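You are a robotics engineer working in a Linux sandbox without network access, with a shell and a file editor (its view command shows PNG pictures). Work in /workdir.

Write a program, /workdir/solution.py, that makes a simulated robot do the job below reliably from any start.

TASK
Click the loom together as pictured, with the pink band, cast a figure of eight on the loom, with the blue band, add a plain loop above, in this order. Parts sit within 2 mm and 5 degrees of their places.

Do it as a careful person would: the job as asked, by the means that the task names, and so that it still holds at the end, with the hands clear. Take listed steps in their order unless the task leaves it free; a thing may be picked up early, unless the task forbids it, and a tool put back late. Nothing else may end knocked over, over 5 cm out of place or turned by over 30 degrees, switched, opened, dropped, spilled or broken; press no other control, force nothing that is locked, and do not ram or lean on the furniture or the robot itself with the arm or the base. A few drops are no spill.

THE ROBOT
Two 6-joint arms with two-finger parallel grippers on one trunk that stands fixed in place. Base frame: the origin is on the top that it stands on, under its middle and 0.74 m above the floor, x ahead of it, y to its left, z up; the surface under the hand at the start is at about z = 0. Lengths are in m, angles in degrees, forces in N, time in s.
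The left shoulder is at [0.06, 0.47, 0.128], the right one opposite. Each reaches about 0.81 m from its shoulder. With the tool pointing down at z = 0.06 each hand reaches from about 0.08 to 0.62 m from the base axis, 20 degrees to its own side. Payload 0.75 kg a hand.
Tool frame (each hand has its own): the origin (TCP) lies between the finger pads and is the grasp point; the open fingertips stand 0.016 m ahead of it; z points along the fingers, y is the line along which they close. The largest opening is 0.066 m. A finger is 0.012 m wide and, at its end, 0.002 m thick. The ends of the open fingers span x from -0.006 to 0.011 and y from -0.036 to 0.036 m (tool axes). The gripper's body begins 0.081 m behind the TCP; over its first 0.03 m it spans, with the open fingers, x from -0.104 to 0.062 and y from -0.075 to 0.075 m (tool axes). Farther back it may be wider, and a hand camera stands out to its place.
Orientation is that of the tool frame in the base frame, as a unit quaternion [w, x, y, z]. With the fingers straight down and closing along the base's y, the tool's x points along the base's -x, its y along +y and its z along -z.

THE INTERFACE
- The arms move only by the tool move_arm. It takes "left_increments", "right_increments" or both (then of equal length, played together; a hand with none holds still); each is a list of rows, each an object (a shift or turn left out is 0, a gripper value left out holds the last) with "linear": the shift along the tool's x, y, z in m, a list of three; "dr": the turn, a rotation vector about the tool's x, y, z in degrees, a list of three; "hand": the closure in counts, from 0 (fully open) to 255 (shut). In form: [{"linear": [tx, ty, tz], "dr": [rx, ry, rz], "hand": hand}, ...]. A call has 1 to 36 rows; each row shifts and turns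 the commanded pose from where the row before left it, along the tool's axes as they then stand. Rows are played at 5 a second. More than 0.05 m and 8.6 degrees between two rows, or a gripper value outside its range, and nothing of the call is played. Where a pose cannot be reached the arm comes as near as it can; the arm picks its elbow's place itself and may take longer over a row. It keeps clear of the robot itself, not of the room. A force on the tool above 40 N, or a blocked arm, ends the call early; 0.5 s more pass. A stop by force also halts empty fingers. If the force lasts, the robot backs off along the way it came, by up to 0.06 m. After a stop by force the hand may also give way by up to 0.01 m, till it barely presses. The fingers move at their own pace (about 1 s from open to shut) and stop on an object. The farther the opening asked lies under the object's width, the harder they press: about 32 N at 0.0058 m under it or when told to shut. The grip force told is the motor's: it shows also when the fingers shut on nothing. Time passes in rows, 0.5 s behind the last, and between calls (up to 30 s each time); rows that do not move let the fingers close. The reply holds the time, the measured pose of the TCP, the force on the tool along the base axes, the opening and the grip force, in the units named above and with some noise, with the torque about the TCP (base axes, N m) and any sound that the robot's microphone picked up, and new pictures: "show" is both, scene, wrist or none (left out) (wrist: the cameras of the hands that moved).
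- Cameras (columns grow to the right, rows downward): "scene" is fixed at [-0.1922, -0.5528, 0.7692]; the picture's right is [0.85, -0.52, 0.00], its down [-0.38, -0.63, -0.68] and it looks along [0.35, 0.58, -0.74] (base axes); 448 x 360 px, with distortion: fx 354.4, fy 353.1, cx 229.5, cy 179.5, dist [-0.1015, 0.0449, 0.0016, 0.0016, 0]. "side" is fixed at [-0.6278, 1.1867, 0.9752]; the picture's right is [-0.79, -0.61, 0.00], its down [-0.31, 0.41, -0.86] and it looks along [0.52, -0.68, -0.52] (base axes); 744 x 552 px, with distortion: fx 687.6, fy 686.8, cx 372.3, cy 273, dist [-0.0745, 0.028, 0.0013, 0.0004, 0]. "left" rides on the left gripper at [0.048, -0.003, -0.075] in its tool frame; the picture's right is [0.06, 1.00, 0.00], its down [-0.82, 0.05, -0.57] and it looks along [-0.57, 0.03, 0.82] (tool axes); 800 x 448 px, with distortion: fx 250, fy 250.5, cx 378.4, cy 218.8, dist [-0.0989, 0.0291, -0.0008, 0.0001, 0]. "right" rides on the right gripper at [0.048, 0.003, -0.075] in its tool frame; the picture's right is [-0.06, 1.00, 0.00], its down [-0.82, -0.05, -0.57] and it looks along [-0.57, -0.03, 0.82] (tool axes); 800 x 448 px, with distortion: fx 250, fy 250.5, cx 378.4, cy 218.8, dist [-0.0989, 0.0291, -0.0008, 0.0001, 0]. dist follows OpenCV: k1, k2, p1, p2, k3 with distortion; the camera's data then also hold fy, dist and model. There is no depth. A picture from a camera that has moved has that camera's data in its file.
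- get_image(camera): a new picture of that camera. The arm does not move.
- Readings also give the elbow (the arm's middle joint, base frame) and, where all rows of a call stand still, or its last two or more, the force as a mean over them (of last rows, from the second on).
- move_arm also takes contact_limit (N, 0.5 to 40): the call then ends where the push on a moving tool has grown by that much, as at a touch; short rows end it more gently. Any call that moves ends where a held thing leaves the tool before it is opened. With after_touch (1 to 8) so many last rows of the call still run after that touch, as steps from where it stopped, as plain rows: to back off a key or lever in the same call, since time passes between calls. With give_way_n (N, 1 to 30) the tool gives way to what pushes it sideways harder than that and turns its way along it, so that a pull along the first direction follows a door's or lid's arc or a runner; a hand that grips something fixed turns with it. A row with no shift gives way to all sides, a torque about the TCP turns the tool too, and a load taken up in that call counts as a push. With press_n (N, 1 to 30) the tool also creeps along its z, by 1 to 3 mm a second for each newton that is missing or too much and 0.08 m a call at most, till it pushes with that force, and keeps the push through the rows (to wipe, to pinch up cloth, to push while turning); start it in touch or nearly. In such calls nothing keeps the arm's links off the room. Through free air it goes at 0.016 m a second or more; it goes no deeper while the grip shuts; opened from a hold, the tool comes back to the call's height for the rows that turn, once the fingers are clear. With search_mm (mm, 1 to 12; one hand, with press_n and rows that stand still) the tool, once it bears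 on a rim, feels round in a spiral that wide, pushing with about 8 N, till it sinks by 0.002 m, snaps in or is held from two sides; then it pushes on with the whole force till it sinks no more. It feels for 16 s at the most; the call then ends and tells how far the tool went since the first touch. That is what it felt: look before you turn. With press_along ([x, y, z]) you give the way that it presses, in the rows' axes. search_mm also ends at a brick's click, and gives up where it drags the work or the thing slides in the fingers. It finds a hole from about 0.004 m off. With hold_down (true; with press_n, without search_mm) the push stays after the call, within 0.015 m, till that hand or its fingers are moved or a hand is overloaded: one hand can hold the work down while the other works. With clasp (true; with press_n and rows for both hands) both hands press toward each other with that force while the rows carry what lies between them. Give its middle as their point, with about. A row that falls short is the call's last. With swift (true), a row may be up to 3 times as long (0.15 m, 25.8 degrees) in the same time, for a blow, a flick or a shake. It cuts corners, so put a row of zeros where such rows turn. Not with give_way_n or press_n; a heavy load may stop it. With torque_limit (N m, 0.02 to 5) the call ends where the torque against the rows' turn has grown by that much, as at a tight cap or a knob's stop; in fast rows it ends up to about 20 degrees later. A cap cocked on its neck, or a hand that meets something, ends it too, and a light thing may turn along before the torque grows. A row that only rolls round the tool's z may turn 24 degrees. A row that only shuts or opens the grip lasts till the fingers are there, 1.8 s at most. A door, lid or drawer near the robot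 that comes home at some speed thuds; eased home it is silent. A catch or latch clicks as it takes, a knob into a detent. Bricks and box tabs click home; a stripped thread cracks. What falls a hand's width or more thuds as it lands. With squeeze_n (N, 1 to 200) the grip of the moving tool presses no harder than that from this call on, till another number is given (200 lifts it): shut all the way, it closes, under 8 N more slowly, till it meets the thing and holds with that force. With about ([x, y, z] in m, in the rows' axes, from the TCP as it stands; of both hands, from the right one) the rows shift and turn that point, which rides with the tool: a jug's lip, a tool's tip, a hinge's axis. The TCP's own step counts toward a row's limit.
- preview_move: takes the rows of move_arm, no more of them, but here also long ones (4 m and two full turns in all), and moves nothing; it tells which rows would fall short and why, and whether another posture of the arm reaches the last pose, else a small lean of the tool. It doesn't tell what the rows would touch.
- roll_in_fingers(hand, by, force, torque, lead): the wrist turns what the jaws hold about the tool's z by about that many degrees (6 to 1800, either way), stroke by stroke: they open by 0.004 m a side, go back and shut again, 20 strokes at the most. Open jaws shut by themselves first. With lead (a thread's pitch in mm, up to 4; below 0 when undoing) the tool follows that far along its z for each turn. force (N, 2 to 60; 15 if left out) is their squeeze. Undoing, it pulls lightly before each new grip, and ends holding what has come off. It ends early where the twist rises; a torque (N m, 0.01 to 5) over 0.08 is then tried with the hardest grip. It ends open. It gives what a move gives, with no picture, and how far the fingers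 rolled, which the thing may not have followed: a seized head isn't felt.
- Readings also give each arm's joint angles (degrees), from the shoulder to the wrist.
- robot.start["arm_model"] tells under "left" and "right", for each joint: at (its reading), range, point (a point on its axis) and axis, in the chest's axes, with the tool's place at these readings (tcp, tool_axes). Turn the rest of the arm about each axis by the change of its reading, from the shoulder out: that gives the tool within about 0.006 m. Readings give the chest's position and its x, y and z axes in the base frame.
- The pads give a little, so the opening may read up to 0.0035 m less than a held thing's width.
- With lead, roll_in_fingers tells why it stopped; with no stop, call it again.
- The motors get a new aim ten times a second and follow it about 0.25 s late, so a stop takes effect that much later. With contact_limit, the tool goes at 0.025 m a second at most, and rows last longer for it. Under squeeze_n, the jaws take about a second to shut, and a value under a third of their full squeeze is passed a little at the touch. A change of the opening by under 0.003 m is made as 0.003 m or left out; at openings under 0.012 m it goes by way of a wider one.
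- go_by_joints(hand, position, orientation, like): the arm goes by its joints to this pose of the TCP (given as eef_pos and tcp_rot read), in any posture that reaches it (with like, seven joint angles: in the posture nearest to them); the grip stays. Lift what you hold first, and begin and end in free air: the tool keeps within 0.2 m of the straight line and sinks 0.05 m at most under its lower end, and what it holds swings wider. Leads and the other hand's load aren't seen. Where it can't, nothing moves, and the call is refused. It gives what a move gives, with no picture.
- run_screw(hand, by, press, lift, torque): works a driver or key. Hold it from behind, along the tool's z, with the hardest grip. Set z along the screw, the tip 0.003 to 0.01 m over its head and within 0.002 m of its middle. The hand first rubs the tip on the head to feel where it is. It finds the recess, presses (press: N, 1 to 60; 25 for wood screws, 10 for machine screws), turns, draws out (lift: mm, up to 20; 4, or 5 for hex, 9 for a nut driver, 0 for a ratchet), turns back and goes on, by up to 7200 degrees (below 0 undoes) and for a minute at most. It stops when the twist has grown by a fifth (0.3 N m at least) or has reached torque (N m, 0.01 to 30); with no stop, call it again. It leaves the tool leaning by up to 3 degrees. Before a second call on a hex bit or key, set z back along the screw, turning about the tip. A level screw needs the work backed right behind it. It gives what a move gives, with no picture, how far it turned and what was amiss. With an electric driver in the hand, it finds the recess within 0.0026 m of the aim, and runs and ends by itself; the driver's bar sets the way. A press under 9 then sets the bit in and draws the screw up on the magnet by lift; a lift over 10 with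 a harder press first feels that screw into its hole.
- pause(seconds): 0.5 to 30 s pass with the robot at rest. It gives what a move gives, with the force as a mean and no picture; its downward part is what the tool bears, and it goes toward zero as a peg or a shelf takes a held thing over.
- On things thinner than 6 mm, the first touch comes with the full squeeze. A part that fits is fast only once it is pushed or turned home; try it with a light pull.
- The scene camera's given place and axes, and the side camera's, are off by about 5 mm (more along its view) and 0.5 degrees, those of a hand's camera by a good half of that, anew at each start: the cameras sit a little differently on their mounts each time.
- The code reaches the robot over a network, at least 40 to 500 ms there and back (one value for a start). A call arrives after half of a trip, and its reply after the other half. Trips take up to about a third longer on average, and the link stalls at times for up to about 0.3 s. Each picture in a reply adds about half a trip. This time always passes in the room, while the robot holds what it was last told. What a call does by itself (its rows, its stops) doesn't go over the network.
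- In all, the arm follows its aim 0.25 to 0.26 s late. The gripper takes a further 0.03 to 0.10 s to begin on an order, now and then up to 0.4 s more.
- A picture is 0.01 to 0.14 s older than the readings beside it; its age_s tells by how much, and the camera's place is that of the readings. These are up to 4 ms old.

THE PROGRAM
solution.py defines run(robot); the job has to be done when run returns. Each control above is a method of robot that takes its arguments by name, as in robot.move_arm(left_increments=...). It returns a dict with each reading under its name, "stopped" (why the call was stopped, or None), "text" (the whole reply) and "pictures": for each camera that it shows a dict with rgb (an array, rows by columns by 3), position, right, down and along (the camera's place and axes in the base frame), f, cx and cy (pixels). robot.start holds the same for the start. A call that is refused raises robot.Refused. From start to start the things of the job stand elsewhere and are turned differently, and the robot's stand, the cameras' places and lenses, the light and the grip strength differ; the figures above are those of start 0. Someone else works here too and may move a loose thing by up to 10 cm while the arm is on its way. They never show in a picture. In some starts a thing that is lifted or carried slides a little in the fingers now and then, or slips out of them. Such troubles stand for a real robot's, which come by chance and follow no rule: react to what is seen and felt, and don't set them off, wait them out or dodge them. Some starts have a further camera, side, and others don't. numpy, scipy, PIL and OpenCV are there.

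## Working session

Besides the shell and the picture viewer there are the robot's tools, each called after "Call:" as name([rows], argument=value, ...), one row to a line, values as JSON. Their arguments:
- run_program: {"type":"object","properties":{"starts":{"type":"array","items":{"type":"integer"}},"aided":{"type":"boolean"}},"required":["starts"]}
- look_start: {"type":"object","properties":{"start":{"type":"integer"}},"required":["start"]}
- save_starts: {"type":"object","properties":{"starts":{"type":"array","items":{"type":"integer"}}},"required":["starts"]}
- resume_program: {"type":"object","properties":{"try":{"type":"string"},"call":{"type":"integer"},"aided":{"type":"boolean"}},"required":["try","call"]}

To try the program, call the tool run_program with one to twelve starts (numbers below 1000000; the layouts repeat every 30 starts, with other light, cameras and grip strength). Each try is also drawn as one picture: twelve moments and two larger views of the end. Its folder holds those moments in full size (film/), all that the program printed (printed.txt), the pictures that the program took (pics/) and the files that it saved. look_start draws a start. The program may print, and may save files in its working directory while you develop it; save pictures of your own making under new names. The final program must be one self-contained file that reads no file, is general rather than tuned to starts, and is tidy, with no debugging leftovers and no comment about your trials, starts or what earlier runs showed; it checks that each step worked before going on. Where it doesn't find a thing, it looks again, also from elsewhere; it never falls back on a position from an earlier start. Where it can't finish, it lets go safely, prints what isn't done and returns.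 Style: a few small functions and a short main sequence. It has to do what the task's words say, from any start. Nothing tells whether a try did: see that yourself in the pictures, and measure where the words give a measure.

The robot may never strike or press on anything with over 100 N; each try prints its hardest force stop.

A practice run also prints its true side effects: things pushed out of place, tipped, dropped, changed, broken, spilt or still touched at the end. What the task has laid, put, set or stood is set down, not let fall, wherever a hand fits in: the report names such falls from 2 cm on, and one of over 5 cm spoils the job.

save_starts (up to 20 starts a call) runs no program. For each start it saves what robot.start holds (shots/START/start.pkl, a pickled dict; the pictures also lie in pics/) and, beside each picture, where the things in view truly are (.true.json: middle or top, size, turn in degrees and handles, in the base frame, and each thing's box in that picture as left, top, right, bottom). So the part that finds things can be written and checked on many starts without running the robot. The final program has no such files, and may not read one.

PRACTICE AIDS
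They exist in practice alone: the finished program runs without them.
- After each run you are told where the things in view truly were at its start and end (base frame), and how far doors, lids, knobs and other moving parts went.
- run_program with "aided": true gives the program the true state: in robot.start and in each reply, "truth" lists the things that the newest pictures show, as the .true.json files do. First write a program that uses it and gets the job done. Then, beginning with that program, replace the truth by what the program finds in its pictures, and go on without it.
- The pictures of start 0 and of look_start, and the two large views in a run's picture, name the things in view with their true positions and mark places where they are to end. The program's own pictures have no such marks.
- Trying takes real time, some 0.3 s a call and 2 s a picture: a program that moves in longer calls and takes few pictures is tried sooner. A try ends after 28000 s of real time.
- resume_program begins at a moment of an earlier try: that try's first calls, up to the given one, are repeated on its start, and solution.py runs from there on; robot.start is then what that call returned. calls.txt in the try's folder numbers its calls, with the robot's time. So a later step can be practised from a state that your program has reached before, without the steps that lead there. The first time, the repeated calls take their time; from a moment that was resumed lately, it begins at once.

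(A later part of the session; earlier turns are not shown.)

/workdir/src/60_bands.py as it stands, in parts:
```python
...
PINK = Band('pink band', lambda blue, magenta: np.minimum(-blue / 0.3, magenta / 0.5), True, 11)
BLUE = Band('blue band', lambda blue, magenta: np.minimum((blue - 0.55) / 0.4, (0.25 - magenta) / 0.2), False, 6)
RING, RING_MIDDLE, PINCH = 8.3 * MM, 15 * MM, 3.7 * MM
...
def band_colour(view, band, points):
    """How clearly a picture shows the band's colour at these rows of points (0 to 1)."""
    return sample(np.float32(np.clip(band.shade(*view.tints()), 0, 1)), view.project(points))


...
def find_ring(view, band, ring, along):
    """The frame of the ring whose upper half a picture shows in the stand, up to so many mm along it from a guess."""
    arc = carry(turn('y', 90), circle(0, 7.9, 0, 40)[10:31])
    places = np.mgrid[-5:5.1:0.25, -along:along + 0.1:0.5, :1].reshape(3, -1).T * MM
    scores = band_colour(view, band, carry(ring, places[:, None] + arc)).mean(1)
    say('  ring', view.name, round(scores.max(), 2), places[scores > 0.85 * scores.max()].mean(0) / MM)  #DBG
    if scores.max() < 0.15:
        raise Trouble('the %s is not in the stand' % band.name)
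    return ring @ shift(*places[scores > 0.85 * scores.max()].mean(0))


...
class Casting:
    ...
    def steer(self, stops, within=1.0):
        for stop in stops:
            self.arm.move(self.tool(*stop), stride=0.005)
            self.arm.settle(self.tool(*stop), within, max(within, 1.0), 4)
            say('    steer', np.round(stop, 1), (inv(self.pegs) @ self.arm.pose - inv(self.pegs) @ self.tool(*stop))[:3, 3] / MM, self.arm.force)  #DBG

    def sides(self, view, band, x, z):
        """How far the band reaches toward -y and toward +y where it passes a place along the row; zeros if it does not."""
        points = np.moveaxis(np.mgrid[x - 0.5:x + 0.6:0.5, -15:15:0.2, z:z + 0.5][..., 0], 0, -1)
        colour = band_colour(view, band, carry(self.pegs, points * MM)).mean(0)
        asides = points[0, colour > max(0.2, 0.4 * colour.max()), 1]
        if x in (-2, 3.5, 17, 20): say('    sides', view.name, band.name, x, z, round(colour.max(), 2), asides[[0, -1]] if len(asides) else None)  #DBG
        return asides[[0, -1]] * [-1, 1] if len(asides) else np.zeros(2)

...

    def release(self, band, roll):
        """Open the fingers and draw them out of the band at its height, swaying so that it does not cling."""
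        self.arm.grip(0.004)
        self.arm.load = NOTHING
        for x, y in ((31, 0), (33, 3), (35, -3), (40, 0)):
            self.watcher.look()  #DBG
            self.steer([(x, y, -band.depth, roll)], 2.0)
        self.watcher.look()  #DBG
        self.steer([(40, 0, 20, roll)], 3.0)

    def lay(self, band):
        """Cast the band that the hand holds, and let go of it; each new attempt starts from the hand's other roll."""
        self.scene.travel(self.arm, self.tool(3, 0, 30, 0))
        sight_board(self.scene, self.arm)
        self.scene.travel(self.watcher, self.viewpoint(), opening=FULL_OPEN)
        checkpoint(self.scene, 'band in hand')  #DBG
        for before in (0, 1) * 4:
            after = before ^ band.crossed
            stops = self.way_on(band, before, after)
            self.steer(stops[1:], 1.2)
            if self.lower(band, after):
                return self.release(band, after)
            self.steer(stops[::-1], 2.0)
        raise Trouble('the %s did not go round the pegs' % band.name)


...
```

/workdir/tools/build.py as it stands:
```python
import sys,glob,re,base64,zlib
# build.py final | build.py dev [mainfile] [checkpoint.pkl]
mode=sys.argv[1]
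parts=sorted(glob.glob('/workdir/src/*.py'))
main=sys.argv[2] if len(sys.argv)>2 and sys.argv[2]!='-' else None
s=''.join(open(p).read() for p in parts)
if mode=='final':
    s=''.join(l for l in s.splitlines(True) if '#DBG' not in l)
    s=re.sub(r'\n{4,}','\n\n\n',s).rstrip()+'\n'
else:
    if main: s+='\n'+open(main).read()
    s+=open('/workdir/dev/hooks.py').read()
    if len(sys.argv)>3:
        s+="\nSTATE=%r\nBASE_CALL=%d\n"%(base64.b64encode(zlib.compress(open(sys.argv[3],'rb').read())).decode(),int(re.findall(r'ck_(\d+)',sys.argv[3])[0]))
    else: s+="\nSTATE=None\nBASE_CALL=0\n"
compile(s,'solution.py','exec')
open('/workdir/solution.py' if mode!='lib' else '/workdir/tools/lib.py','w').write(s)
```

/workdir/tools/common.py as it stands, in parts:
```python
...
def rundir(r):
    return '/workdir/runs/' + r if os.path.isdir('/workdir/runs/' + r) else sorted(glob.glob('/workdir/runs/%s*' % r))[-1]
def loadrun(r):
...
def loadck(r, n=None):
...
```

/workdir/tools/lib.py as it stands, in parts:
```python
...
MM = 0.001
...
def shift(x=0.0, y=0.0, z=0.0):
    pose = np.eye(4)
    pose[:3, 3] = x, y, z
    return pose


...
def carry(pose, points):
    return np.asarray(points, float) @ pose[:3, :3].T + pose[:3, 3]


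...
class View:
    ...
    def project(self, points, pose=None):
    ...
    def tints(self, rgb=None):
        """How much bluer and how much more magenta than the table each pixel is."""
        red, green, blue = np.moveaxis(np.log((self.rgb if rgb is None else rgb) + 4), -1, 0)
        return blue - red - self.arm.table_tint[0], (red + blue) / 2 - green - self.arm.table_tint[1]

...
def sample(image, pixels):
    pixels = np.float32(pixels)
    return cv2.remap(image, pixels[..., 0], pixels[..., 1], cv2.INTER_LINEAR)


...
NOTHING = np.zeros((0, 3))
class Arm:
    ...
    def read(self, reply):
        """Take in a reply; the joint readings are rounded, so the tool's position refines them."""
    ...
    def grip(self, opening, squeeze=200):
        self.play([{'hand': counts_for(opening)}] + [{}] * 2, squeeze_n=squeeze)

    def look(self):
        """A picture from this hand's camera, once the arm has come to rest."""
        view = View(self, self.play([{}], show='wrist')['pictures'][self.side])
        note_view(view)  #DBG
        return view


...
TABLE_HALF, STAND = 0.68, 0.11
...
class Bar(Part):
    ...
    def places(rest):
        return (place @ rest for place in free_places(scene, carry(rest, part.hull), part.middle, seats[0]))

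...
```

```bash
cd /workdir && python - <<'E'
p='src/60_bands.py'; s=open(p).read()
old=s[s.index("    def release(self"):s.index("    def lay(self")]
new='''    def release(self, band, roll):
        """Open the fingers and draw them back; a band that clings to a corner of theirs is slipped off sideways."""
        self.arm.grip(0.004)
        self.arm.load = NOTHING
        for aside in (-13, 13, -18, 18):
            self.steer([(37, 0, -band.depth, roll)], 2.0)
            if not self.sides(self.watcher.look(), band, 31, -band.depth).any():
                break
            self.steer([(31, aside, -band.depth, roll)], 2.0)
        self.steer([(40, 0, 20, roll)], 3.0)

'''
s=s.replace(old,new).replace("if x in (-2, 3.5, 17, 20)","if x in (-2, 3.5, 17, 20, 31)")
s=s.replace('''    """How clearly a picture shows the band's colour at these rows of points (0 to 1)."""
    return sample(np.float32(np.clip(band.shade(*view.tints()), 0, 1)), view.project(points))''','''    """How clearly a picture shows the band's colour at these rows of points: 1 fully, 0 hardly, less not at all."""
    return sample(np.float32(np.clip(band.shade(*view.tints()), -1.5, 1)), view.project(points))''')
s=s.replace("colour = band_colour(view, band, carry(self.pegs, points * MM)).mean(0)","colour = band_colour(view, band, carry(self.pegs, points * MM)).clip(0).mean(0)")
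s=s.replace('''    scores = band_colour(view, band, carry(ring, places[:, None] + arc)).mean(1)
''','''    scores = band_colour(view, band, carry(ring, places[:, None] + arc)).mean(1)
    scores -= np.median(scores)
''').replace("if scores.max() < 0.15:","if scores.max() < 0.3:")
open(p,'w').write(s)
E
python tools/build.py lib; cat > tools/t78.py <<'E'
from common import *
import re
lib.say=lambda *a: out.append('%s %.2f %s'%(a[1],a[2],a[3][:2].round(1)))
for s in (2,4,7,10,12,14,15,18):
    r='047_start%d'%s; log,V=loadrun(r); sc=loadck(r); out=[]; n=0
    for l in open(rundir(r)+'/dbg.txt'):
        if l.startswith('pink band'): band=PINK; n=0
        if l.startswith('blue band'): band=BLUE; n=0
        m=re.match(r'  ring (\w+)',l)
        if m:
            if n==0: ring=sc.board@shift(STAND,0,RING_MIDDLE)
            ring=find_ring(V[m[1]],band,ring,45*(n==0))
            if n==0 and band is BLUE:
                try: find_ring(V[m[1]],PINK,sc.board@shift(STAND,0,RING_MIDDLE),45)
                except Trouble: pass
            n+=1
    print(s,' | '.join(out),[ (x[2],x[3]) for x in re.findall(r'(sides) \w+ (\w+) band -2 9 \S+ \[ *(\S+) +(\S+?) *\]',open(rundir(r)+'/dbg.txt').read())])
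E
python tools/t78.py; grep -v "tweak" runs/047_start1/dbg.txt | sed -n '/^found/,/TROUBLE 512/p' | cut -c1-170 | awk 'NR>1' | tail -n +12 | head -64
```

```text
2 r36 1.17 [ 0.5 25.5] | r37 1.20 [-1.1  0. ] | r39 1.30 [  0.4 -25.5] | r39 0.19 [ 2.  24.7] | r40 1.28 [-0.9  0. ] [('-8.', '9.4'), ('-8.4', '6.6')]
4 r36 1.22 [ 0.9 25.3] | r37 1.19 [-1.1  0. ] | r39 1.77 [  0.4 -25.2] | r39 0.05 [ -5.  -44.8] | r40 1.71 [-0.9  0. ] [('-8.2', '8.8'), ('-9.2', '8.')]
7 r59 1.02 [ 0.8 25. ] | r60 1.16 [-1.5  0. ] | r62 1.02 [  1.4 -27.2] | r62 0.24 [ 2.8 23.4] [('-9.', '9.')]
10 r32 0.95 [ 0.9 24.8] | r33 1.13 [-1.1  0. ] | r35 1.28 [  0.7 -27.1] | r35 0.19 [-4.8 44.2] | r36 1.57 [-0.6  0. ] [('-6.8', '9.6'), ('-8.2', '9.')]
12 r36 1.16 [ 1.3 24.8] | r37 1.31 [-1.2  0. ] | r39 1.86 [  0.7 -27.1] | r39 0.13 [ 3.7 44.8] | r40 1.71 [-1.2  0. ] [('-7.', '10.2'), ('2.2', '9.8'), ('-8.8', '7.4')]
14 r42 1.23 [ 1.4 24.9] | r43 1.27 [-1.7  0. ] | r45 1.44 [  0.9 -26.6] | r45 0.07 [-1.  37.1] | r46 1.30 [-1.4  0. ] [('-7.8', '10.'), ('-8.6', '10.')]
15 r56 1.08 [ 1.2 25.6] | r57 1.18 [-1.2  0. ] | r59 1.16 [  0.6 -25.6] | r59 0.07 [ -4.9 -44.6] | r60 1.52 [-0.9  0. ] [('-6.6', '10.2'), ('-8.2', '9.')]
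18 r37 1.20 [ 0.8 25.5] | r38 1.31 [-1.2  0. ] | r40 1.54 [  0.6 -27.1] | r40 0.10 [ 2.2 23.9] | r41 1.52 [-1.1  0. ] [('-9.8', '8.6'), ('-6.4', '6.4'), ('-8.6', '10.2')]
  push 19 [-0.3  -0.04  0.86] [ 0.47  0.91 19.15] False
  push 22 [-0.31  0.09  0.85] [-0.29 -0.87 18.05] False
  push 25 [-0.3  -0.43  0.85] [-0.82 -0.48 19.73] False
   [call 211 t=383.1] None ['heard: snap']
  push 28 [-0.4  -0.13 -0.45] [ 2.5   4.25 25.86] True
  seated True r19 222 [-0.56 -0.    0.68 -0.37  0.6  -0.12]
  ck before cross piece 2 217
cross piece 1 right [  22.79 -246.76] -> [232.73 -97.24] 1.0 tilt 0.0 J3 144.0 219
  located r20 220 [ 0.   -0.35 -0.   -0.    0.    0.23]
  down 3 [-0.04  0.58  0.48] [-0.03 -0.05  0.27] [ 0.4 -0.8  1.3]
  gripped 0.0127 [ 0.74  0.45 -0.59  0.03  0.02  0.34] [ 0.42 -0.14 -0.15]
  in hand r21 113 [ 0.02  0.12 -1.2   0.32  0.03 -0.59] 0.0127
  landed 6 [-0.77  0.19  0.9  -0.35  0.8  -0.65] [-1.1 -2.9  4.8]
  push 7 [-0.64  0.31  0.72] [ 0.47 -0.06  8.9 ] False
  push 10 [-0.62  0.22  0.72] [-0.33  0.2  10.82] False
  push 13 [-0.53  0.1   0.68] [ 1.02  1.51 14.67] False
  push 16 [-0.53  0.1   0.68] [ 0.2   0.4  14.59] False
  push 19 [-0.53  0.1   0.68] [-0.24 -0.91 13.87] False
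  push 22 [-0.54  0.01  0.58] [ 0.3   1.01 20.39] False
  push 25 [-0.53 -0.15  0.51] [-0.1  -0.32 23.43] False
  push 28 [-0.69 -0.18  0.32] [ 1.24  1.84 24.11] False
  seated False r22 226 [-0.87 -0.26  1.99 -0.62  0.34 -0.79]
  down 3 [-0.32 -1.4   0.31] [0.69 0.28 0.35] [-1.  -1.5  0.8]
  push 7 [-0.43 -1.69  1.16] [1.19 0.65 0.98] False
  push 10 [-0.12 -2.67 -0.02] [0.88 2.16 8.73] False
  push 13 [ 0.04 -2.48 -0.17] [ 0.41  0.75 14.12] False
  push 16 [ 0.04 -2.48 -0.17] [-0.7  -2.23 13.33] False
  push 19 [-0.01 -2.79 -0.49] [ 1.29  1.86 18.23] False
  push 22 [-0.   -2.88 -0.5 ] [ 0.38  0.73 18.95] False
  push 25 [-0.   -3.01 -0.57] [-0.28 -0.26 19.48] False
  push 28 [-0.19 -3.78 -2.9 ] [ 1.27  2.74 29.09] False
  push 31 [-0.19 -3.78 -2.92] [ 0.05  0.1  27.76] False
  push 34 [-0.1  -3.78 -2.91] [ 0.75  0.85 32.61] False
  push 37 [-0.1  -3.78 -2.91] [-0.47 -1.54 31.84] False
TROUBLE 277 a cross piece did not snap in 0.0 [ 234.75 -100.81   51.28] 
  ck trouble 277
 search [array([ 0.23, -0.1 ])]
 search [array([0.2, 0. ])]
 search [array([ 0.2, -0.2])]
 search [array([0.4, 0. ])]
 search [array([ 0.4, -0.2])]
 search [array([0., 0.])]
 search [array([ 0. , -0.2])]
 search [array([0.2, 0.2])]
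 search [array([ 0.2, -0.4])]
 search [array([0.4, 0.2])]
 search [array([ 0.4, -0.4])]
 search [array([0. , 0.2])]
 search [array([ 0. , -0.4])]
 search [array([0.2, 0.4])]
 search [array([0.4, 0.4])]
 search [array([0. , 0.4])]
  ck put down 493
cross piece 1 right [ 305.6  -504.44] -> [232.73 -97.24] 1.0 tilt 0.0 J3 139.0 495
  located r37 153 [-0.9  -0.34 -0.   -0.   -0.   -0.01]
  down 0 [ 1.89 -0.14 11.26] [ 0.3  -0.52 -0.21] [-5.3  2.  30.7]
  down 0 [ 3.3  -0.5  11.18] [ 0.77 -0.76  0.07] [-0.8  1.  25.7]
  down 0 [ 4.06 -0.9  11.4 ] [ 0.77 -1.21  0.04] [ 0.4  1.3 24.6]
  gripped 0.0 [ -2.38  -3.76 -11.37   0.87  -1.22  -0.14] [ 1.57 -0.14  0.36]
TROUBLE 512 a cross piece was missed 0.0057 [ 310.96 -507.58   63.53] 
```

```bash
cd /workdir; ls; wc -l src/*
```

```text
dev
pics
runs
shots
solution.py
src
src_bak1
src_bak2
src_bak3
src_bak4
src_bak5
start0
tools
v
   75 src/10_geometry.py
  167 src/20_view.py
  164 src/25_parts.py
  285 src/30_arm.py
  294 src/40_scene.py
  166 src/45_search.py
  319 src/50_handling.py
  200 src/60_bands.py
   31 src/70_main.py
 1701 total
```

```bash
cd /workdir; cat src/10_geometry* src/20_view* src/30_arm*
```

```text
"""Click a band loom together and cast two bands on it.

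The arms first calibrate themselves on the loom board.  After that every part is
found with a hand camera, measured again in the fingers, and checked once it is set.
Poses are 4x4 matrices in the base frame; lengths are metres and angles degrees.
"""
from collections import namedtuple
from contextlib import suppress
from functools import cached_property, lru_cache
from itertools import islice, product

import cv2
import numpy as np
from numpy.linalg import inv, norm
from scipy import ndimage
from scipy.optimize import least_squares
from scipy.spatial.transform import Rotation

MM = 0.001
UNITS = np.array([MM] * 3 + [np.pi / 180] * 3)


class Trouble(Exception):
    """A step did not work."""


# ---------------------------------------------------------------- geometry

def shift(x=0.0, y=0.0, z=0.0):
    pose = np.eye(4)
    pose[:3, 3] = x, y, z
    return pose


def turn(axis, degrees):
    i, j = {'x': (1, 2), 'y': (2, 0), 'z': (0, 1)}[axis]
    pose = np.eye(4)
    pose[i, i] = pose[j, j] = np.cos(np.radians(degrees))
    pose[j, i] = np.sin(np.radians(degrees))
    pose[i, j] = -pose[j, i]
    return pose


def nudge(step):
    """The pose of a step of three shifts (mm) and a rotation vector (degrees)."""
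    step = np.asarray(step, float) * UNITS
    pose = shift(*step[:3])
    pose[:3, :3] = cv2.Rodrigues(step[3:])[0]
    return pose


def step_between(a, b):
    """The step, in the axes of a, that leads from a to b."""
    pose = inv(a) @ b
    return np.r_[pose[:3, 3], Rotation.from_matrix(pose[:3, :3]).as_rotvec()] / UNITS


def carry(pose, points):
    return np.asarray(points, float) @ pose[:3, :3].T + pose[:3, 3]


def flat(x, y, yaw, z=0.0):
    return shift(x, y, z) @ turn('z', yaw)


def yaw_of(pose):
    return np.degrees(np.arctan2(pose[1, 0], pose[0, 0]))


def wrap(degrees):
    return (degrees + 180) % 360 - 180


DOWN = turn('y', 180)


# ---------------------------------------------------------------- pictures

# Silhouette edges of one finger near its tip: two ends and the outward side (tool axes, mm).
FINGER_EDGES = np.array([[[9.0, 1.5, 16.0], [14.34, 12.34, -10.0], [1, 1, 0]],
                         [[-1.44, -0.03, 16.0], [-16.0, 4.02, -24.0], [0, -1, 0]]]) * MM


class View:
    """A hand camera's picture and where it was taken from."""

    def __init__(self, arm, picture):
        self.arm, self.joints, self.width = arm, arm.joints.copy(), arm.width
        self.picture = picture['rgb']
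        self.matrix = np.array([[picture['f'], 0, picture['cx']],
                                [0, picture.get('fy', picture['f']), picture['cy']], [0, 0, 1]])
        self.dist = np.array(picture.get('dist', np.zeros(5)), float)
        self.pose = arm.pose @ arm.mount

    @property
    def rgb(self):
        return np.float32(self.picture)

    def project(self, points, pose=None):
        local = carry(inv(self.pose if pose is None else pose), points)
        depth = np.maximum(local[..., 2], 1e-3)
        x, y = np.clip(local[..., 0] / depth, -3, 3), np.clip(local[..., 1] / depth, -3, 3)
        k1, k2, p1, p2, k3 = self.dist
        r = x * x + y * y
        gain = 1 + r * (k1 + r * (k2 + r * k3))
        bent = np.stack([x * gain + 2 * p1 * x * y + p2 * (r + 2 * x * x),
                         y * gain + p1 * (r + 2 * y * y) + 2 * p2 * x * y], -1)
        return bent * self.matrix[[0, 1], [0, 1]] + self.matrix[:2, 2]

    def on_plane(self, pixels, height):
        """Where the rays through these pixels meet a level plane."""
        rays = cv2.undistortPointsIter(np.array(pixels, float).reshape(-1, 1, 2), self.matrix, self.dist,
                                       None, None, (cv2.TERM_CRITERIA_COUNT, 30, 0)).reshape(-1, 2)
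        rays = np.c_[rays, np.ones(len(rays))] @ self.pose[:3, :3].T
        return self.pose[:3, 3] + rays * (height - self.pose[2, 3]) / np.minimum(rays[:, 2:], -1e-3)

    def tints(self, rgb=None):
        """How much bluer and how much more magenta than the table each pixel is."""
        red, green, blue = np.moveaxis(np.log((self.rgb if rgb is None else rgb) + 4), -1, 0)
        return blue - red - self.arm.table_tint[0], (red + blue) / 2 - green - self.arm.table_tint[1]

    @cached_property
    def free(self):
        """The pixels that the hand's own fingers do not cover."""
        rows, columns = self.picture.shape[:2]
        hidden = np.zeros((rows, columns), np.uint8)
        (tip, outer, _), (heel, inner, _) = FINGER_EDGES
        for side in (-1, 1):
            points = (np.array([inner, heel, tip * [0.8, 0, 1.05], outer]) + [0, self.width / 2, 0]) * [1, side, 1]
            a, b, c, d = self.project(points, self.arm.mount)
            border = columns * (side > 0)
            outline = [a + (a - b) * 3, a, b, c, d, [border, d[1] - 15], [border, 2 * rows]]
            cv2.fillPoly(hidden, [np.int32(outline)], 1)
        return np.float32(1 - cv2.dilate(hidden, np.ones((7, 7), np.uint8)))

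    @cached_property
    def grain(self):
        """Each pixel's edge as a vector at twice the angle of its normal, longer (up to 1) the clearer it is."""
        down, right = np.gradient(cv2.GaussianBlur(np.log(self.rgb.mean(-1) + 8), (0, 0), 0.65))
        power = down ** 2 + right ** 2
        gain = cv2.erode(self.free, np.ones((3, 3))) / (power + 6 * np.median(power) + 1e-9)
        return np.float32(np.dstack([right ** 2 - down ** 2, 2 * right * down]) * gain[..., None])


def sample(image, pixels):
    pixels = np.float32(pixels)
    return cv2.remap(image, pixels[..., 0], pixels[..., 1], cv2.INTER_LINEAR)


def find_edges(view, pose, points, tangents, outward, reach, judge):
    """Search across projected model edges for the step that judge(colours) describes.

    judge gives a level that is high inside, and which samples may be inside and outside.
    """
    pixels = view.project(points, pose)
    along = view.project(points + 1e-4 * tangents, pose) - pixels
    normals = along[:, ::-1] * [1, -1] / (norm(along, axis=1, keepdims=True) + 1e-12)
    normals *= np.sign(((view.project(points + 1e-4 * outward, pose) - pixels) * normals).sum(1))[:, None]
    steps = np.arange(-reach - 3, reach + 3.1, 0.5)
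    level, inside, outside = judge(sample(view.rgb, pixels[:, None] + steps[:, None] * normals[:, None]))
    drop = (level[:, 4:-8] - level[:, 8:-4]) * (inside[:, :-12] & outside[:, 12:])
    best, rows = drop.argmax(1), np.arange(len(points))
    ramp = level[rows[:, None], best[:, None] + np.arange(13)]
    share = np.clip((ramp - ramp[:, -1:]) / (ramp[:, :1] - ramp[:, -1:] + 1e-9), 0, 1)
    found = pixels + normals * (steps[best] + 0.5 * (share.sum(1) - 0.5))[:, None]
    good = (drop[rows, best] > 0.08) & (found > 6).all(1) & (found < np.array(view.picture.shape[1::-1]) - 6).all(1)
    return points[good], found[good], normals[good]


def fit_camera(view, start, hinge, doubt, reaches, outline, judge):
    """The camera pose that lays outline(pose) on the picture's edges, its information and the edges' count.

    The fit steps from start about the frame hinge, by about as much as doubt allows.
    """
    def posed(step):
        return hinge @ nudge(step) @ inv(hinge) @ start

    step, information, count = np.zeros(6), np.zeros((6, 6)), 0
    prior = np.diag(1 / np.asarray(doubt, float) ** 2)
    for reach in reaches:
        points, found, normals = find_edges(view, posed(step), *outline(posed(step)), reach, judge)
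        if len(points) < 10:
            return start, np.zeros((6, 6)), 0
        for _ in range(3):
            miss = [((view.project(points, posed(step + change)) - found) * normals).sum(1)
                    for change in np.r_[np.zeros((1, 6)), np.eye(6) * 0.01]]
            slope = (np.array(miss[1:]) - miss[0]) / 0.01
            weight = 1 / ((reach / 4) ** 2 + miss[0] ** 2)
            information = slope * weight @ slope.T
            step = step - np.linalg.solve(information + prior, slope * weight @ miss[0] + prior @ step)
        count = int((abs(miss[0]) < 1).sum())
    view.last = points, found, miss[0]  #DBG
    return posed(step), information, count


def fit_fingers(view, start):
    """The camera's pose in the tool frame, from the outline of the fingers."""
    points, tangents, outward = [], [], []
    for a, b, out in FINGER_EDGES:
        for mirror in ([1, 1, 1], [1, -1, 1]):
            for t in np.linspace(0.08, 1, 20):
                points.append((a + t * (b - a) + [0, view.width / 2, 0]) * mirror)
                tangents.append((b - a) / norm(b - a) * mirror)
                outward.append(out / MM * mirror)

    def judge(colours):
        light = colours.mean(-1)
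        return -light / 200, light < 85, light > 95

    model = np.array(points), np.array(tangents), np.array(outward)
    return fit_camera(view, start, start, [3, 3, 5, 0.5, 0.5, 0.5], (30, 15, 8, 4, 2, 2), lambda _: model, judge)


BOARD_HALF = np.array([0.0421, 0.1402])
BOARD_TOP, BOARD_ROUNDING = 0.01, 0.0027


def fit_board(view, start, doubt, reaches):
    """The camera's pose in the board's frame, from the board's outline."""
    def outline(pose):
        points, tangents, outward = [], [], []
        for axis, (across, along) in enumerate((np.eye(3)[:2], np.eye(3)[1::-1])):
            spots = np.arange(4 * MM - BOARD_HALF[1 - axis], BOARD_HALF[1 - axis] - 3 * MM, 2 * MM)
            spots = spots[abs(spots) > 15 * MM * axis]
            for side in (-1, 1):
                slant = np.arctan2(BOARD_HALF[axis] - side * pose[axis, 3], pose[2, 3] - BOARD_TOP)
                inset, drop = BOARD_ROUNDING * (1 - np.array([np.cos(slant), np.sin(slant)]))
                inset, height = (inset, BOARD_TOP - drop) if slant > 0 else (0.7 * MM, 0.5 * MM)
                edge = side * across * (BOARD_HALF[axis] - inset) + [0, 0, height]
                points += list(edge + spots[:, None] * along)
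                tangents += [along] * len(spots)
                outward += [side * across] * len(spots)
        return np.array(points), np.array(tangents), np.array(outward)

    def judge(colours):
        blue, magenta = view.tints(colours)
        light = colours.mean(-1)
        plain = abs(magenta) < 0.2
        return blue, (blue > 0.28) & plain & (light > 30), (blue < 0.14) & plain & (light > 50)

    return fit_camera(view, start, start, doubt, reaches, outline, judge)


# ---------------------------------------------------------------- arms

SHOULDER = np.array([0.06, 0.47, 0.128])
UPPER_ARM = np.array([0.05955, 0.0, 0.3])
FOREARM, HAND = 0.3, 0.2
JOINT_LOW = np.array([-170, -100, 16, -170, 8, -171])
JOINT_HIGH = np.array([170, 66, 174, 170, 121, 171])
SLACK = np.array([0.12, 0.95, 0.45, 0.12, 0.18, 0.2])
STIFFNESS = np.array([4, 6, 6, 1.5, 2.7, 1])
STILL = np.array([0.025, 0.03, 0.03, 0.05, 0.05, 0.1])
FULL_OPEN, TOUCH = 0.066, 4.0
TIP = np.array([2.5, 0.0, 15.3]) * MM

# Outermost points of the hand behind the fingers (tool axes, mm).
HAND_HULL = np.array([[x, y, z] for x in (-25, 25) for y in (-75, 0, 75) for z in (-81, -111)]
                     + [[x, y, z] for x, z in ((-104, -100), (-80, -88), (-100, -135)) for y in (-23, 23)]
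                     + [[x, y, z] for x, z in ((62, -75), (48, -66)) for y in (-10, 10)]
                     + [[x, y, z] for x in (-35, 35) for y in (-35, 35) for z in (-150, -225)]) * MM
NOTHING = np.zeros((0, 3))


class Arm:
    """One arm: its calibrated kinematics, and motion that makes up for its joints' friction."""

    def __init__(self, robot, side):
        self.robot, self.side, self.sign = robot, side, 1 if side == 'left' else -1
        self.shoulder = SHOULDER * [1, self.sign, 1]
        self.offsets = np.zeros(6)
        self.stand = self.tweak = np.eye(4)
        self.table_tint = np.zeros(2)
        self.load, self.snapped = NOTHING, False
        self.read(robot.start)
        self.aim, self.slack = self.joints.copy(), SLACK
        self.sense, self.driven = np.zeros(6), np.zeros(6, bool)
        picture = robot.start['pictures'][side]
        camera = shift(*picture['position'])
        camera[:3, :3] = Rotation.from_matrix(np.c_[picture['right'], picture['down'], picture['along']]).as_matrix()
        self.mount = inv(self.forward(self.joints)) @ camera
        self.open_view = View(self, picture)
        self.open_view.width = FULL_OPEN

    def forward(self, q):
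        s = self.sign
        return (shift(*self.shoulder) @ turn('z', -s * q[0]) @ turn('y', q[1]) @ shift(*UPPER_ARM)
                @ turn('y', q[2] - 90) @ shift(FOREARM) @ turn('x', -s * q[3]) @ turn('y', q[4])
                @ shift(HAND) @ turn('x', -s * q[5]) @ turn('y', 90))

    def backward(self, pose):
        """Joint angles for a tool pose, elbow up; they are NaN out of reach."""
        x, y, z = pose[:3, 3] - HAND * pose[:3, 2] - self.shoulder
        out, upper = np.hypot(x, y), norm(UPPER_ARM)
        cosine = (upper ** 2 + out ** 2 + z ** 2 - FOREARM ** 2) / (2 * upper * np.hypot(out, z))
        if abs(cosine) > 1:
            return np.full(6, np.nan)
        rise = np.arctan2(z, out) + np.arccos(cosine)
        swing, lean, dip = np.degrees([np.arctan2(y, x), np.arctan2(UPPER_ARM[2], UPPER_ARM[0]) - rise,
                                       np.arctan2(upper * np.sin(rise) - z, out - upper * np.cos(rise))])
        wrist = (turn('z', swing) @ turn('y', dip)).T @ pose @ turn('y', -90)
        roll, bend, spin = np.degrees([np.arctan2(wrist[1, 0], -wrist[2, 0]), np.arccos(np.clip(wrist[0, 0], -1, 1)),
                                       np.arctan2(wrist[0, 1], wrist[0, 2])])
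        return np.array([-self.sign * swing, lean, 90 + dip - lean, -self.sign * roll, bend, -self.sign * spin])

    def read(self, reply):
        """Take in a reply; the joint readings are rounded, so the tool's position refines them."""
        self.reply = reply
        joints = np.delete(reply[self.side + '_joint angles'], 2)
        places = np.array([self.forward(joints + step)[:3, 3] for step in np.eye(7, 6, -1) * 0.1]) / MM
        slope = (places[1:] - places[0]) / 0.1
        miss = np.array(reply[self.side + '_eef_pos']) / MM - places[0]
        self.joints = joints + slope @ np.linalg.solve(slope.T @ slope + 4 * np.eye(3), miss)
        self.width = reply[self.side + '_width']
        self.force = np.array(reply.get(self.side + '_mean force', reply[self.side + '_wrist_force']))
        self.snapped |= 'snap' in reply.get('text', '')

    @property
    def pose(self):
        """Where the tool truly is."""
        return self.pose_at(self.joints)

    def pose_at(self, joints):
        return self.tweak @ self.stand @ self.forward(joints + self.offsets)

    def solve(self, pose):
        """The joint readings at which the tool truly has this pose."""
        joints = self.backward(inv(self.tweak @ self.stand) @ pose) - self.offsets
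        joints[5] = wrap(joints[5])
        return joints

    def reaches(self, pose, margin=0.0):
        joints = self.solve(pose)
        return bool(((joints > JOINT_LOW + margin) & (joints < JOINT_HIGH - margin)).all())

    def lifted(self, pose, by):
        """A pose lifted by so much, and drawn toward the middle of the arm's reach as far as that needs."""
        inward = (self.shoulder - pose[:3, 3]) * [1, 1, 0]
        inward *= np.sign(norm(inward) - 0.3) / norm(inward)
        poses = (shift(*inward * back + [0, 0, max(by, 0)]) @ pose for back in np.arange(0, 0.2, 0.005))
        return next((place for place in poses if self.reaches(place)), pose)

    def sees(self, pose, points):
        """Which of these points the camera would see well clear of the open fingers, with the tool at this pose."""
        pixels = self.open_view.project(points, pose @ self.mount)
        return sample(self.open_view.free, pixels[:, None] + [[12, 12], [12, -12], [-12, 12], [-12, -12]]).min(1) > 0.99

    def elbow(self, joints):
        """The corner of the upper arm, which swings out behind the shoulder when the hand comes near."""
        return carry(shift(*self.shoulder) @ turn('z', -self.sign * joints[0]) @ turn('y', joints[1]), UPPER_ARM * [0, 0, 1])

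    def line_to(self, goal, stride=0.03, swing=7.0):
        """Joint angles along a straight way to the goal that starts and ends gently."""
        start, last = self.pose, self.solve(goal)
        axis = np.cross(start[:3, 2], goal[:3, 2])
        lean = axis / (norm(axis) + 1e-12) * np.degrees(np.arctan2(norm(axis), start[:3, 2] @ goal[:3, 2]))
        lean = np.r_[0, 0, 0, lean @ start[:3, :3]]
        spin = yaw_of(inv(start @ nudge(lean)) @ goal)

        def way(shares):
            joints = np.array([self.solve(shift(*t * (goal - start)[:3, 3]) @ start @ nudge(t * lean)
                                          @ turn('z', t * spin)) for t in shares])
            joints[:, 5] = np.unwrap(np.r_[self.joints[5], joints[:, 5]], period=360)[1:]
            return joints

        if np.isnan(way(np.linspace(0, 1, 9))).any():
            raise Trouble('a place is out of reach')
        spin += self.sign * (way(np.linspace(0, 1, 9))[-1, 5] - last[5])
        count = int(np.ceil(max(norm((goal - start)[:3, 3]) / stride, np.hypot(norm(lean), spin) / swing)))
        joints = way(eased(count))
        if not ((joints > JOINT_LOW - 3) & (joints < JOINT_HIGH + 3)).all():
            raise Trouble('a way is out of reach')
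        return joints

    def play(self, rows, **options):
        """Send rows to the arm, in as many calls as they need."""
        for first in range(0, len(rows), 36):
            extra = options if first + 36 >= len(rows) else {}
            self.read(self.robot.move_arm(**{self.side + '_increments': rows[first:first + 36]}, **extra))
            if self.reply['stopped']:
                self.aim = self.joints.copy()
                raise Trouble('the %s arm was stopped (%s)' % (self.side, self.reply['stopped']))
        return self.reply

    def rows_to(self, aim):
        """Rows that take the motors' aim to these joint angles."""
        step = step_between(self.forward(self.aim), self.forward(aim))
        self.aim = aim
        return rows_for(step, int(np.ceil(max(norm(step[:3]) / 48, norm(step[3:]) / 8.4, 1))))

    def may_go(self, stops):
        """Whether the robot lets the arm go through these joint angles, with their slack, past its own body."""
        stops = [self.aim, *stops] + [stops[-1] + SLACK * [0, lean, 1, 0, 0, 0] for lean in (-1, 1)]
        shares = np.linspace(0, 1, min(36 // (len(stops) - 1), 5), endpoint=False)
        poses = [self.forward(a + share * (b - a)) for a, b in zip(stops, stops[1:]) for share in shares]
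        rows = [rows_for(step_between(a, b), 1)[0] for a, b in zip(poses, poses[1:] + [self.forward(stops[-1])])]
        try:
            return 'fall short' not in self.robot.preview_move(**{self.side + '_increments': rows})['text']
        except self.robot.Refused:
            return False

    def follow(self, way, opening=None):
        """Go through joint angles, each joint's aim leading by the slack that its friction leaves."""
        rows, start, reached, sense = [], self.joints, self.joints, np.zeros(6)
        idle = np.where(self.driven, self.joints, self.aim)
        for joints in way:
            moving = abs(joints - reached) > STILL
            sense = np.where(moving, np.sign(joints - reached), sense)
            reached = np.where(moving, joints, reached)
            rows += self.rows_to(np.where(sense == 0, idle, reached + sense * self.slack))
        if opening is not None:
            rows[0]['hand'] = counts_for(opening)
        self.driven = sense != 0
        self.play(rows + [{}])
        TRACE.append((self.side, start, reached, self.joints, sense, self.sense, self.slack, self.force, len(rows)))  #DBG
        if self.force[2] < TOUCH:
            self.learn_slack(sense, abs(reached - start), (reached - self.joints) * sense)
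        self.sense = np.where(self.driven, sense, self.sense)

    def learn_slack(self, sense, travel, lag):
        """After a free move, learn from each joint's lag how wide its slack is and where its aim lies in it."""
        turned_back = (sense * self.sense < 0) & (travel < 3)
        self.slack = np.clip(self.slack + turned_back * np.clip(lag - 0.15 * SLACK, -0.4, 0.4) / 4, SLACK / 2, 1.5 * SLACK)
        lead = np.where(sense == 0, np.clip(self.aim - self.joints, -self.slack, self.slack), sense * self.slack)
        trust = np.where((lag > 0.6 * travel) | (travel.max() > 3), 1, 0.5)
        self.aim = self.aim + trust * (self.joints + lead - self.aim)

    def move(self, goal, stride=0.03, **options):
        self.follow(self.line_to(goal, stride), **options)

    def slope(self):
        """How the tool steps (base axes; mm and degrees) for a degree of each joint."""
        steps = [step_between(self.pose, self.pose_at(self.joints + 0.1 * joint)) / 0.1 for joint in np.eye(6)]
        return np.kron(np.eye(2), self.pose[:3, :3]) @ np.transpose(steps)

    def correction(self, goal, least):
        """The joint steps to a goal near by; shoulder and elbow rest if theirs is under least."""
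        miss = np.kron(np.eye(2), self.pose[:3, :3]) @ step_between(self.pose, goal)
        slope = self.slope()
        for joint in (1, 2):
            slope[:, joint] *= abs(np.linalg.lstsq(slope, miss, rcond=1e-4)[0][joint]) > least[joint - 1]
        return np.linalg.lstsq(slope, miss, rcond=1e-4)[0]

    def settle(self, goal, across=0.6, upright=1.0, tries=8):
        """Correct until the tool is within so many mm of the goal, level and in height, unless it bears on something."""
        for _ in range(tries):
            miss = (self.pose - goal)[:3, 3] / MM
            TRACE.append(('settle', _, miss, step_between(goal, self.pose)[3:]))  #DBG
            if norm(miss[:2]) < across and abs(miss[2]) < upright and norm(step_between(goal, self.pose)[3:]) < 1.2:
                break
            if self.force[2] < 2 * TOUCH:
                self.follow([self.joints + self.correction(goal, (0.3, 0.12))])

    def swung_to(self, height):
        """The joint angles with which the shoulder alone brings the tool to this height."""
        joints = self.joints.copy()
        for _ in range(2):
            joints[1] += (height - self.pose_at(joints)[2, 3]) / MM / self.slope()[2, 1]
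        return joints

    def land(self, goal, across, depth=0.0):
        """Come down onto a goal from just over it, and on by some depth, unless the tool touches something before.

        The shoulder lowers the tool only while the other joints keep it within so many mm of its line.
        """
        for count in range(20):
            height = (self.pose - goal)[2, 3]
            if height < 0.6 * MM - depth or self.force[2] > TOUCH:
                break
            landing = self.pose_at(self.swung_to(goal[2, 3]))
            miss = step_between(goal, landing)
            TRACE.append(('land', count, miss, height / MM, self.force))  #DBG
            steps = self.correction(self.pose @ inv(landing) @ goal, (0, 0.2))
            if height < 0.6 * MM or norm(miss * [1, 1, 1, 0.3, 0.3, 0.6]) < across * (1 + count / 10) + height / MM / 4:
                steps = self.swung_to(self.pose[2, 3] - min(0.7 * (height + depth), max(height / 2, 2.5 * MM))) - self.joints
            elif height / MM - steps[1] * self.slope()[2, 1] > 1.5:
                steps[1] = 0
            self.follow([self.joints + steps])

    def push(self, force):
        """Bring the force on the tool toward one that is straight up and this strong."""
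        torques = np.degrees(self.slope()[:3].T * MM) @ ([0, 0, force] - self.force)
        self.play(self.rows_to(self.aim - torques / STIFFNESS) + [{}] * 3)

    def relax(self):
        """Aim at where the arm is, so that it neither presses nor creeps."""
        self.play(self.rows_to(self.joints.copy()))

    def grip(self, opening, squeeze=200):
        self.play([{'hand': counts_for(opening)}] + [{}] * 2, squeeze_n=squeeze)

    def look(self):
        """A picture from this hand's camera, once the arm has come to rest."""
        view = View(self, self.play([{}], show='wrist')['pictures'][self.side])
        note_view(view)  #DBG
        return view


def rows_for(step, count):
    return [{'linear': ((nudge(step * k / count)[:3, :3].T @ step[:3]) * MM / count).tolist(),
             'dr': (step[3:] / count).tolist()} for k in range(count)]


@lru_cache
def finger_points(opening):
    """Points on the outside of both fingers, from their ends up."""
    return np.array([[x, side * (opening / MM / 2 + inner + 0.4 * up * inner), TIP[2] / MM - up]
                     for up in range(0, 97, 6) for x in (-1.5 - 0.36 * up, 2.5, 6.5 + 0.21 * up)
                     for side in (-1, 1) for inner in (0, 0.5, 1)]) * MM


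def eased(count):
    """Shares of a way of so many full steps that starts and ends gently."""
    speeds = np.r_[0.5, np.ones(count), 0.5] if count > 1 else np.ones(1)
    return np.cumsum(speeds) / speeds.sum()


def way_through(stops):
    """Joint angles in small steps through these stops."""
    lengths = np.r_[0, np.cumsum((abs(np.diff(stops, axis=0)) / [4, 4, 5, 7, 7, 7]).max(1) + 1e-6)]
    shares = eased(int(np.ceil(lengths[-1]))) * lengths[-1]
    return np.transpose([np.interp(shares, lengths, angles) for angles in np.transpose(stops)])


def counts_for(opening):
    return int(np.clip(round(255 * (1 - opening / FULL_OPEN)), 0, 255))
```

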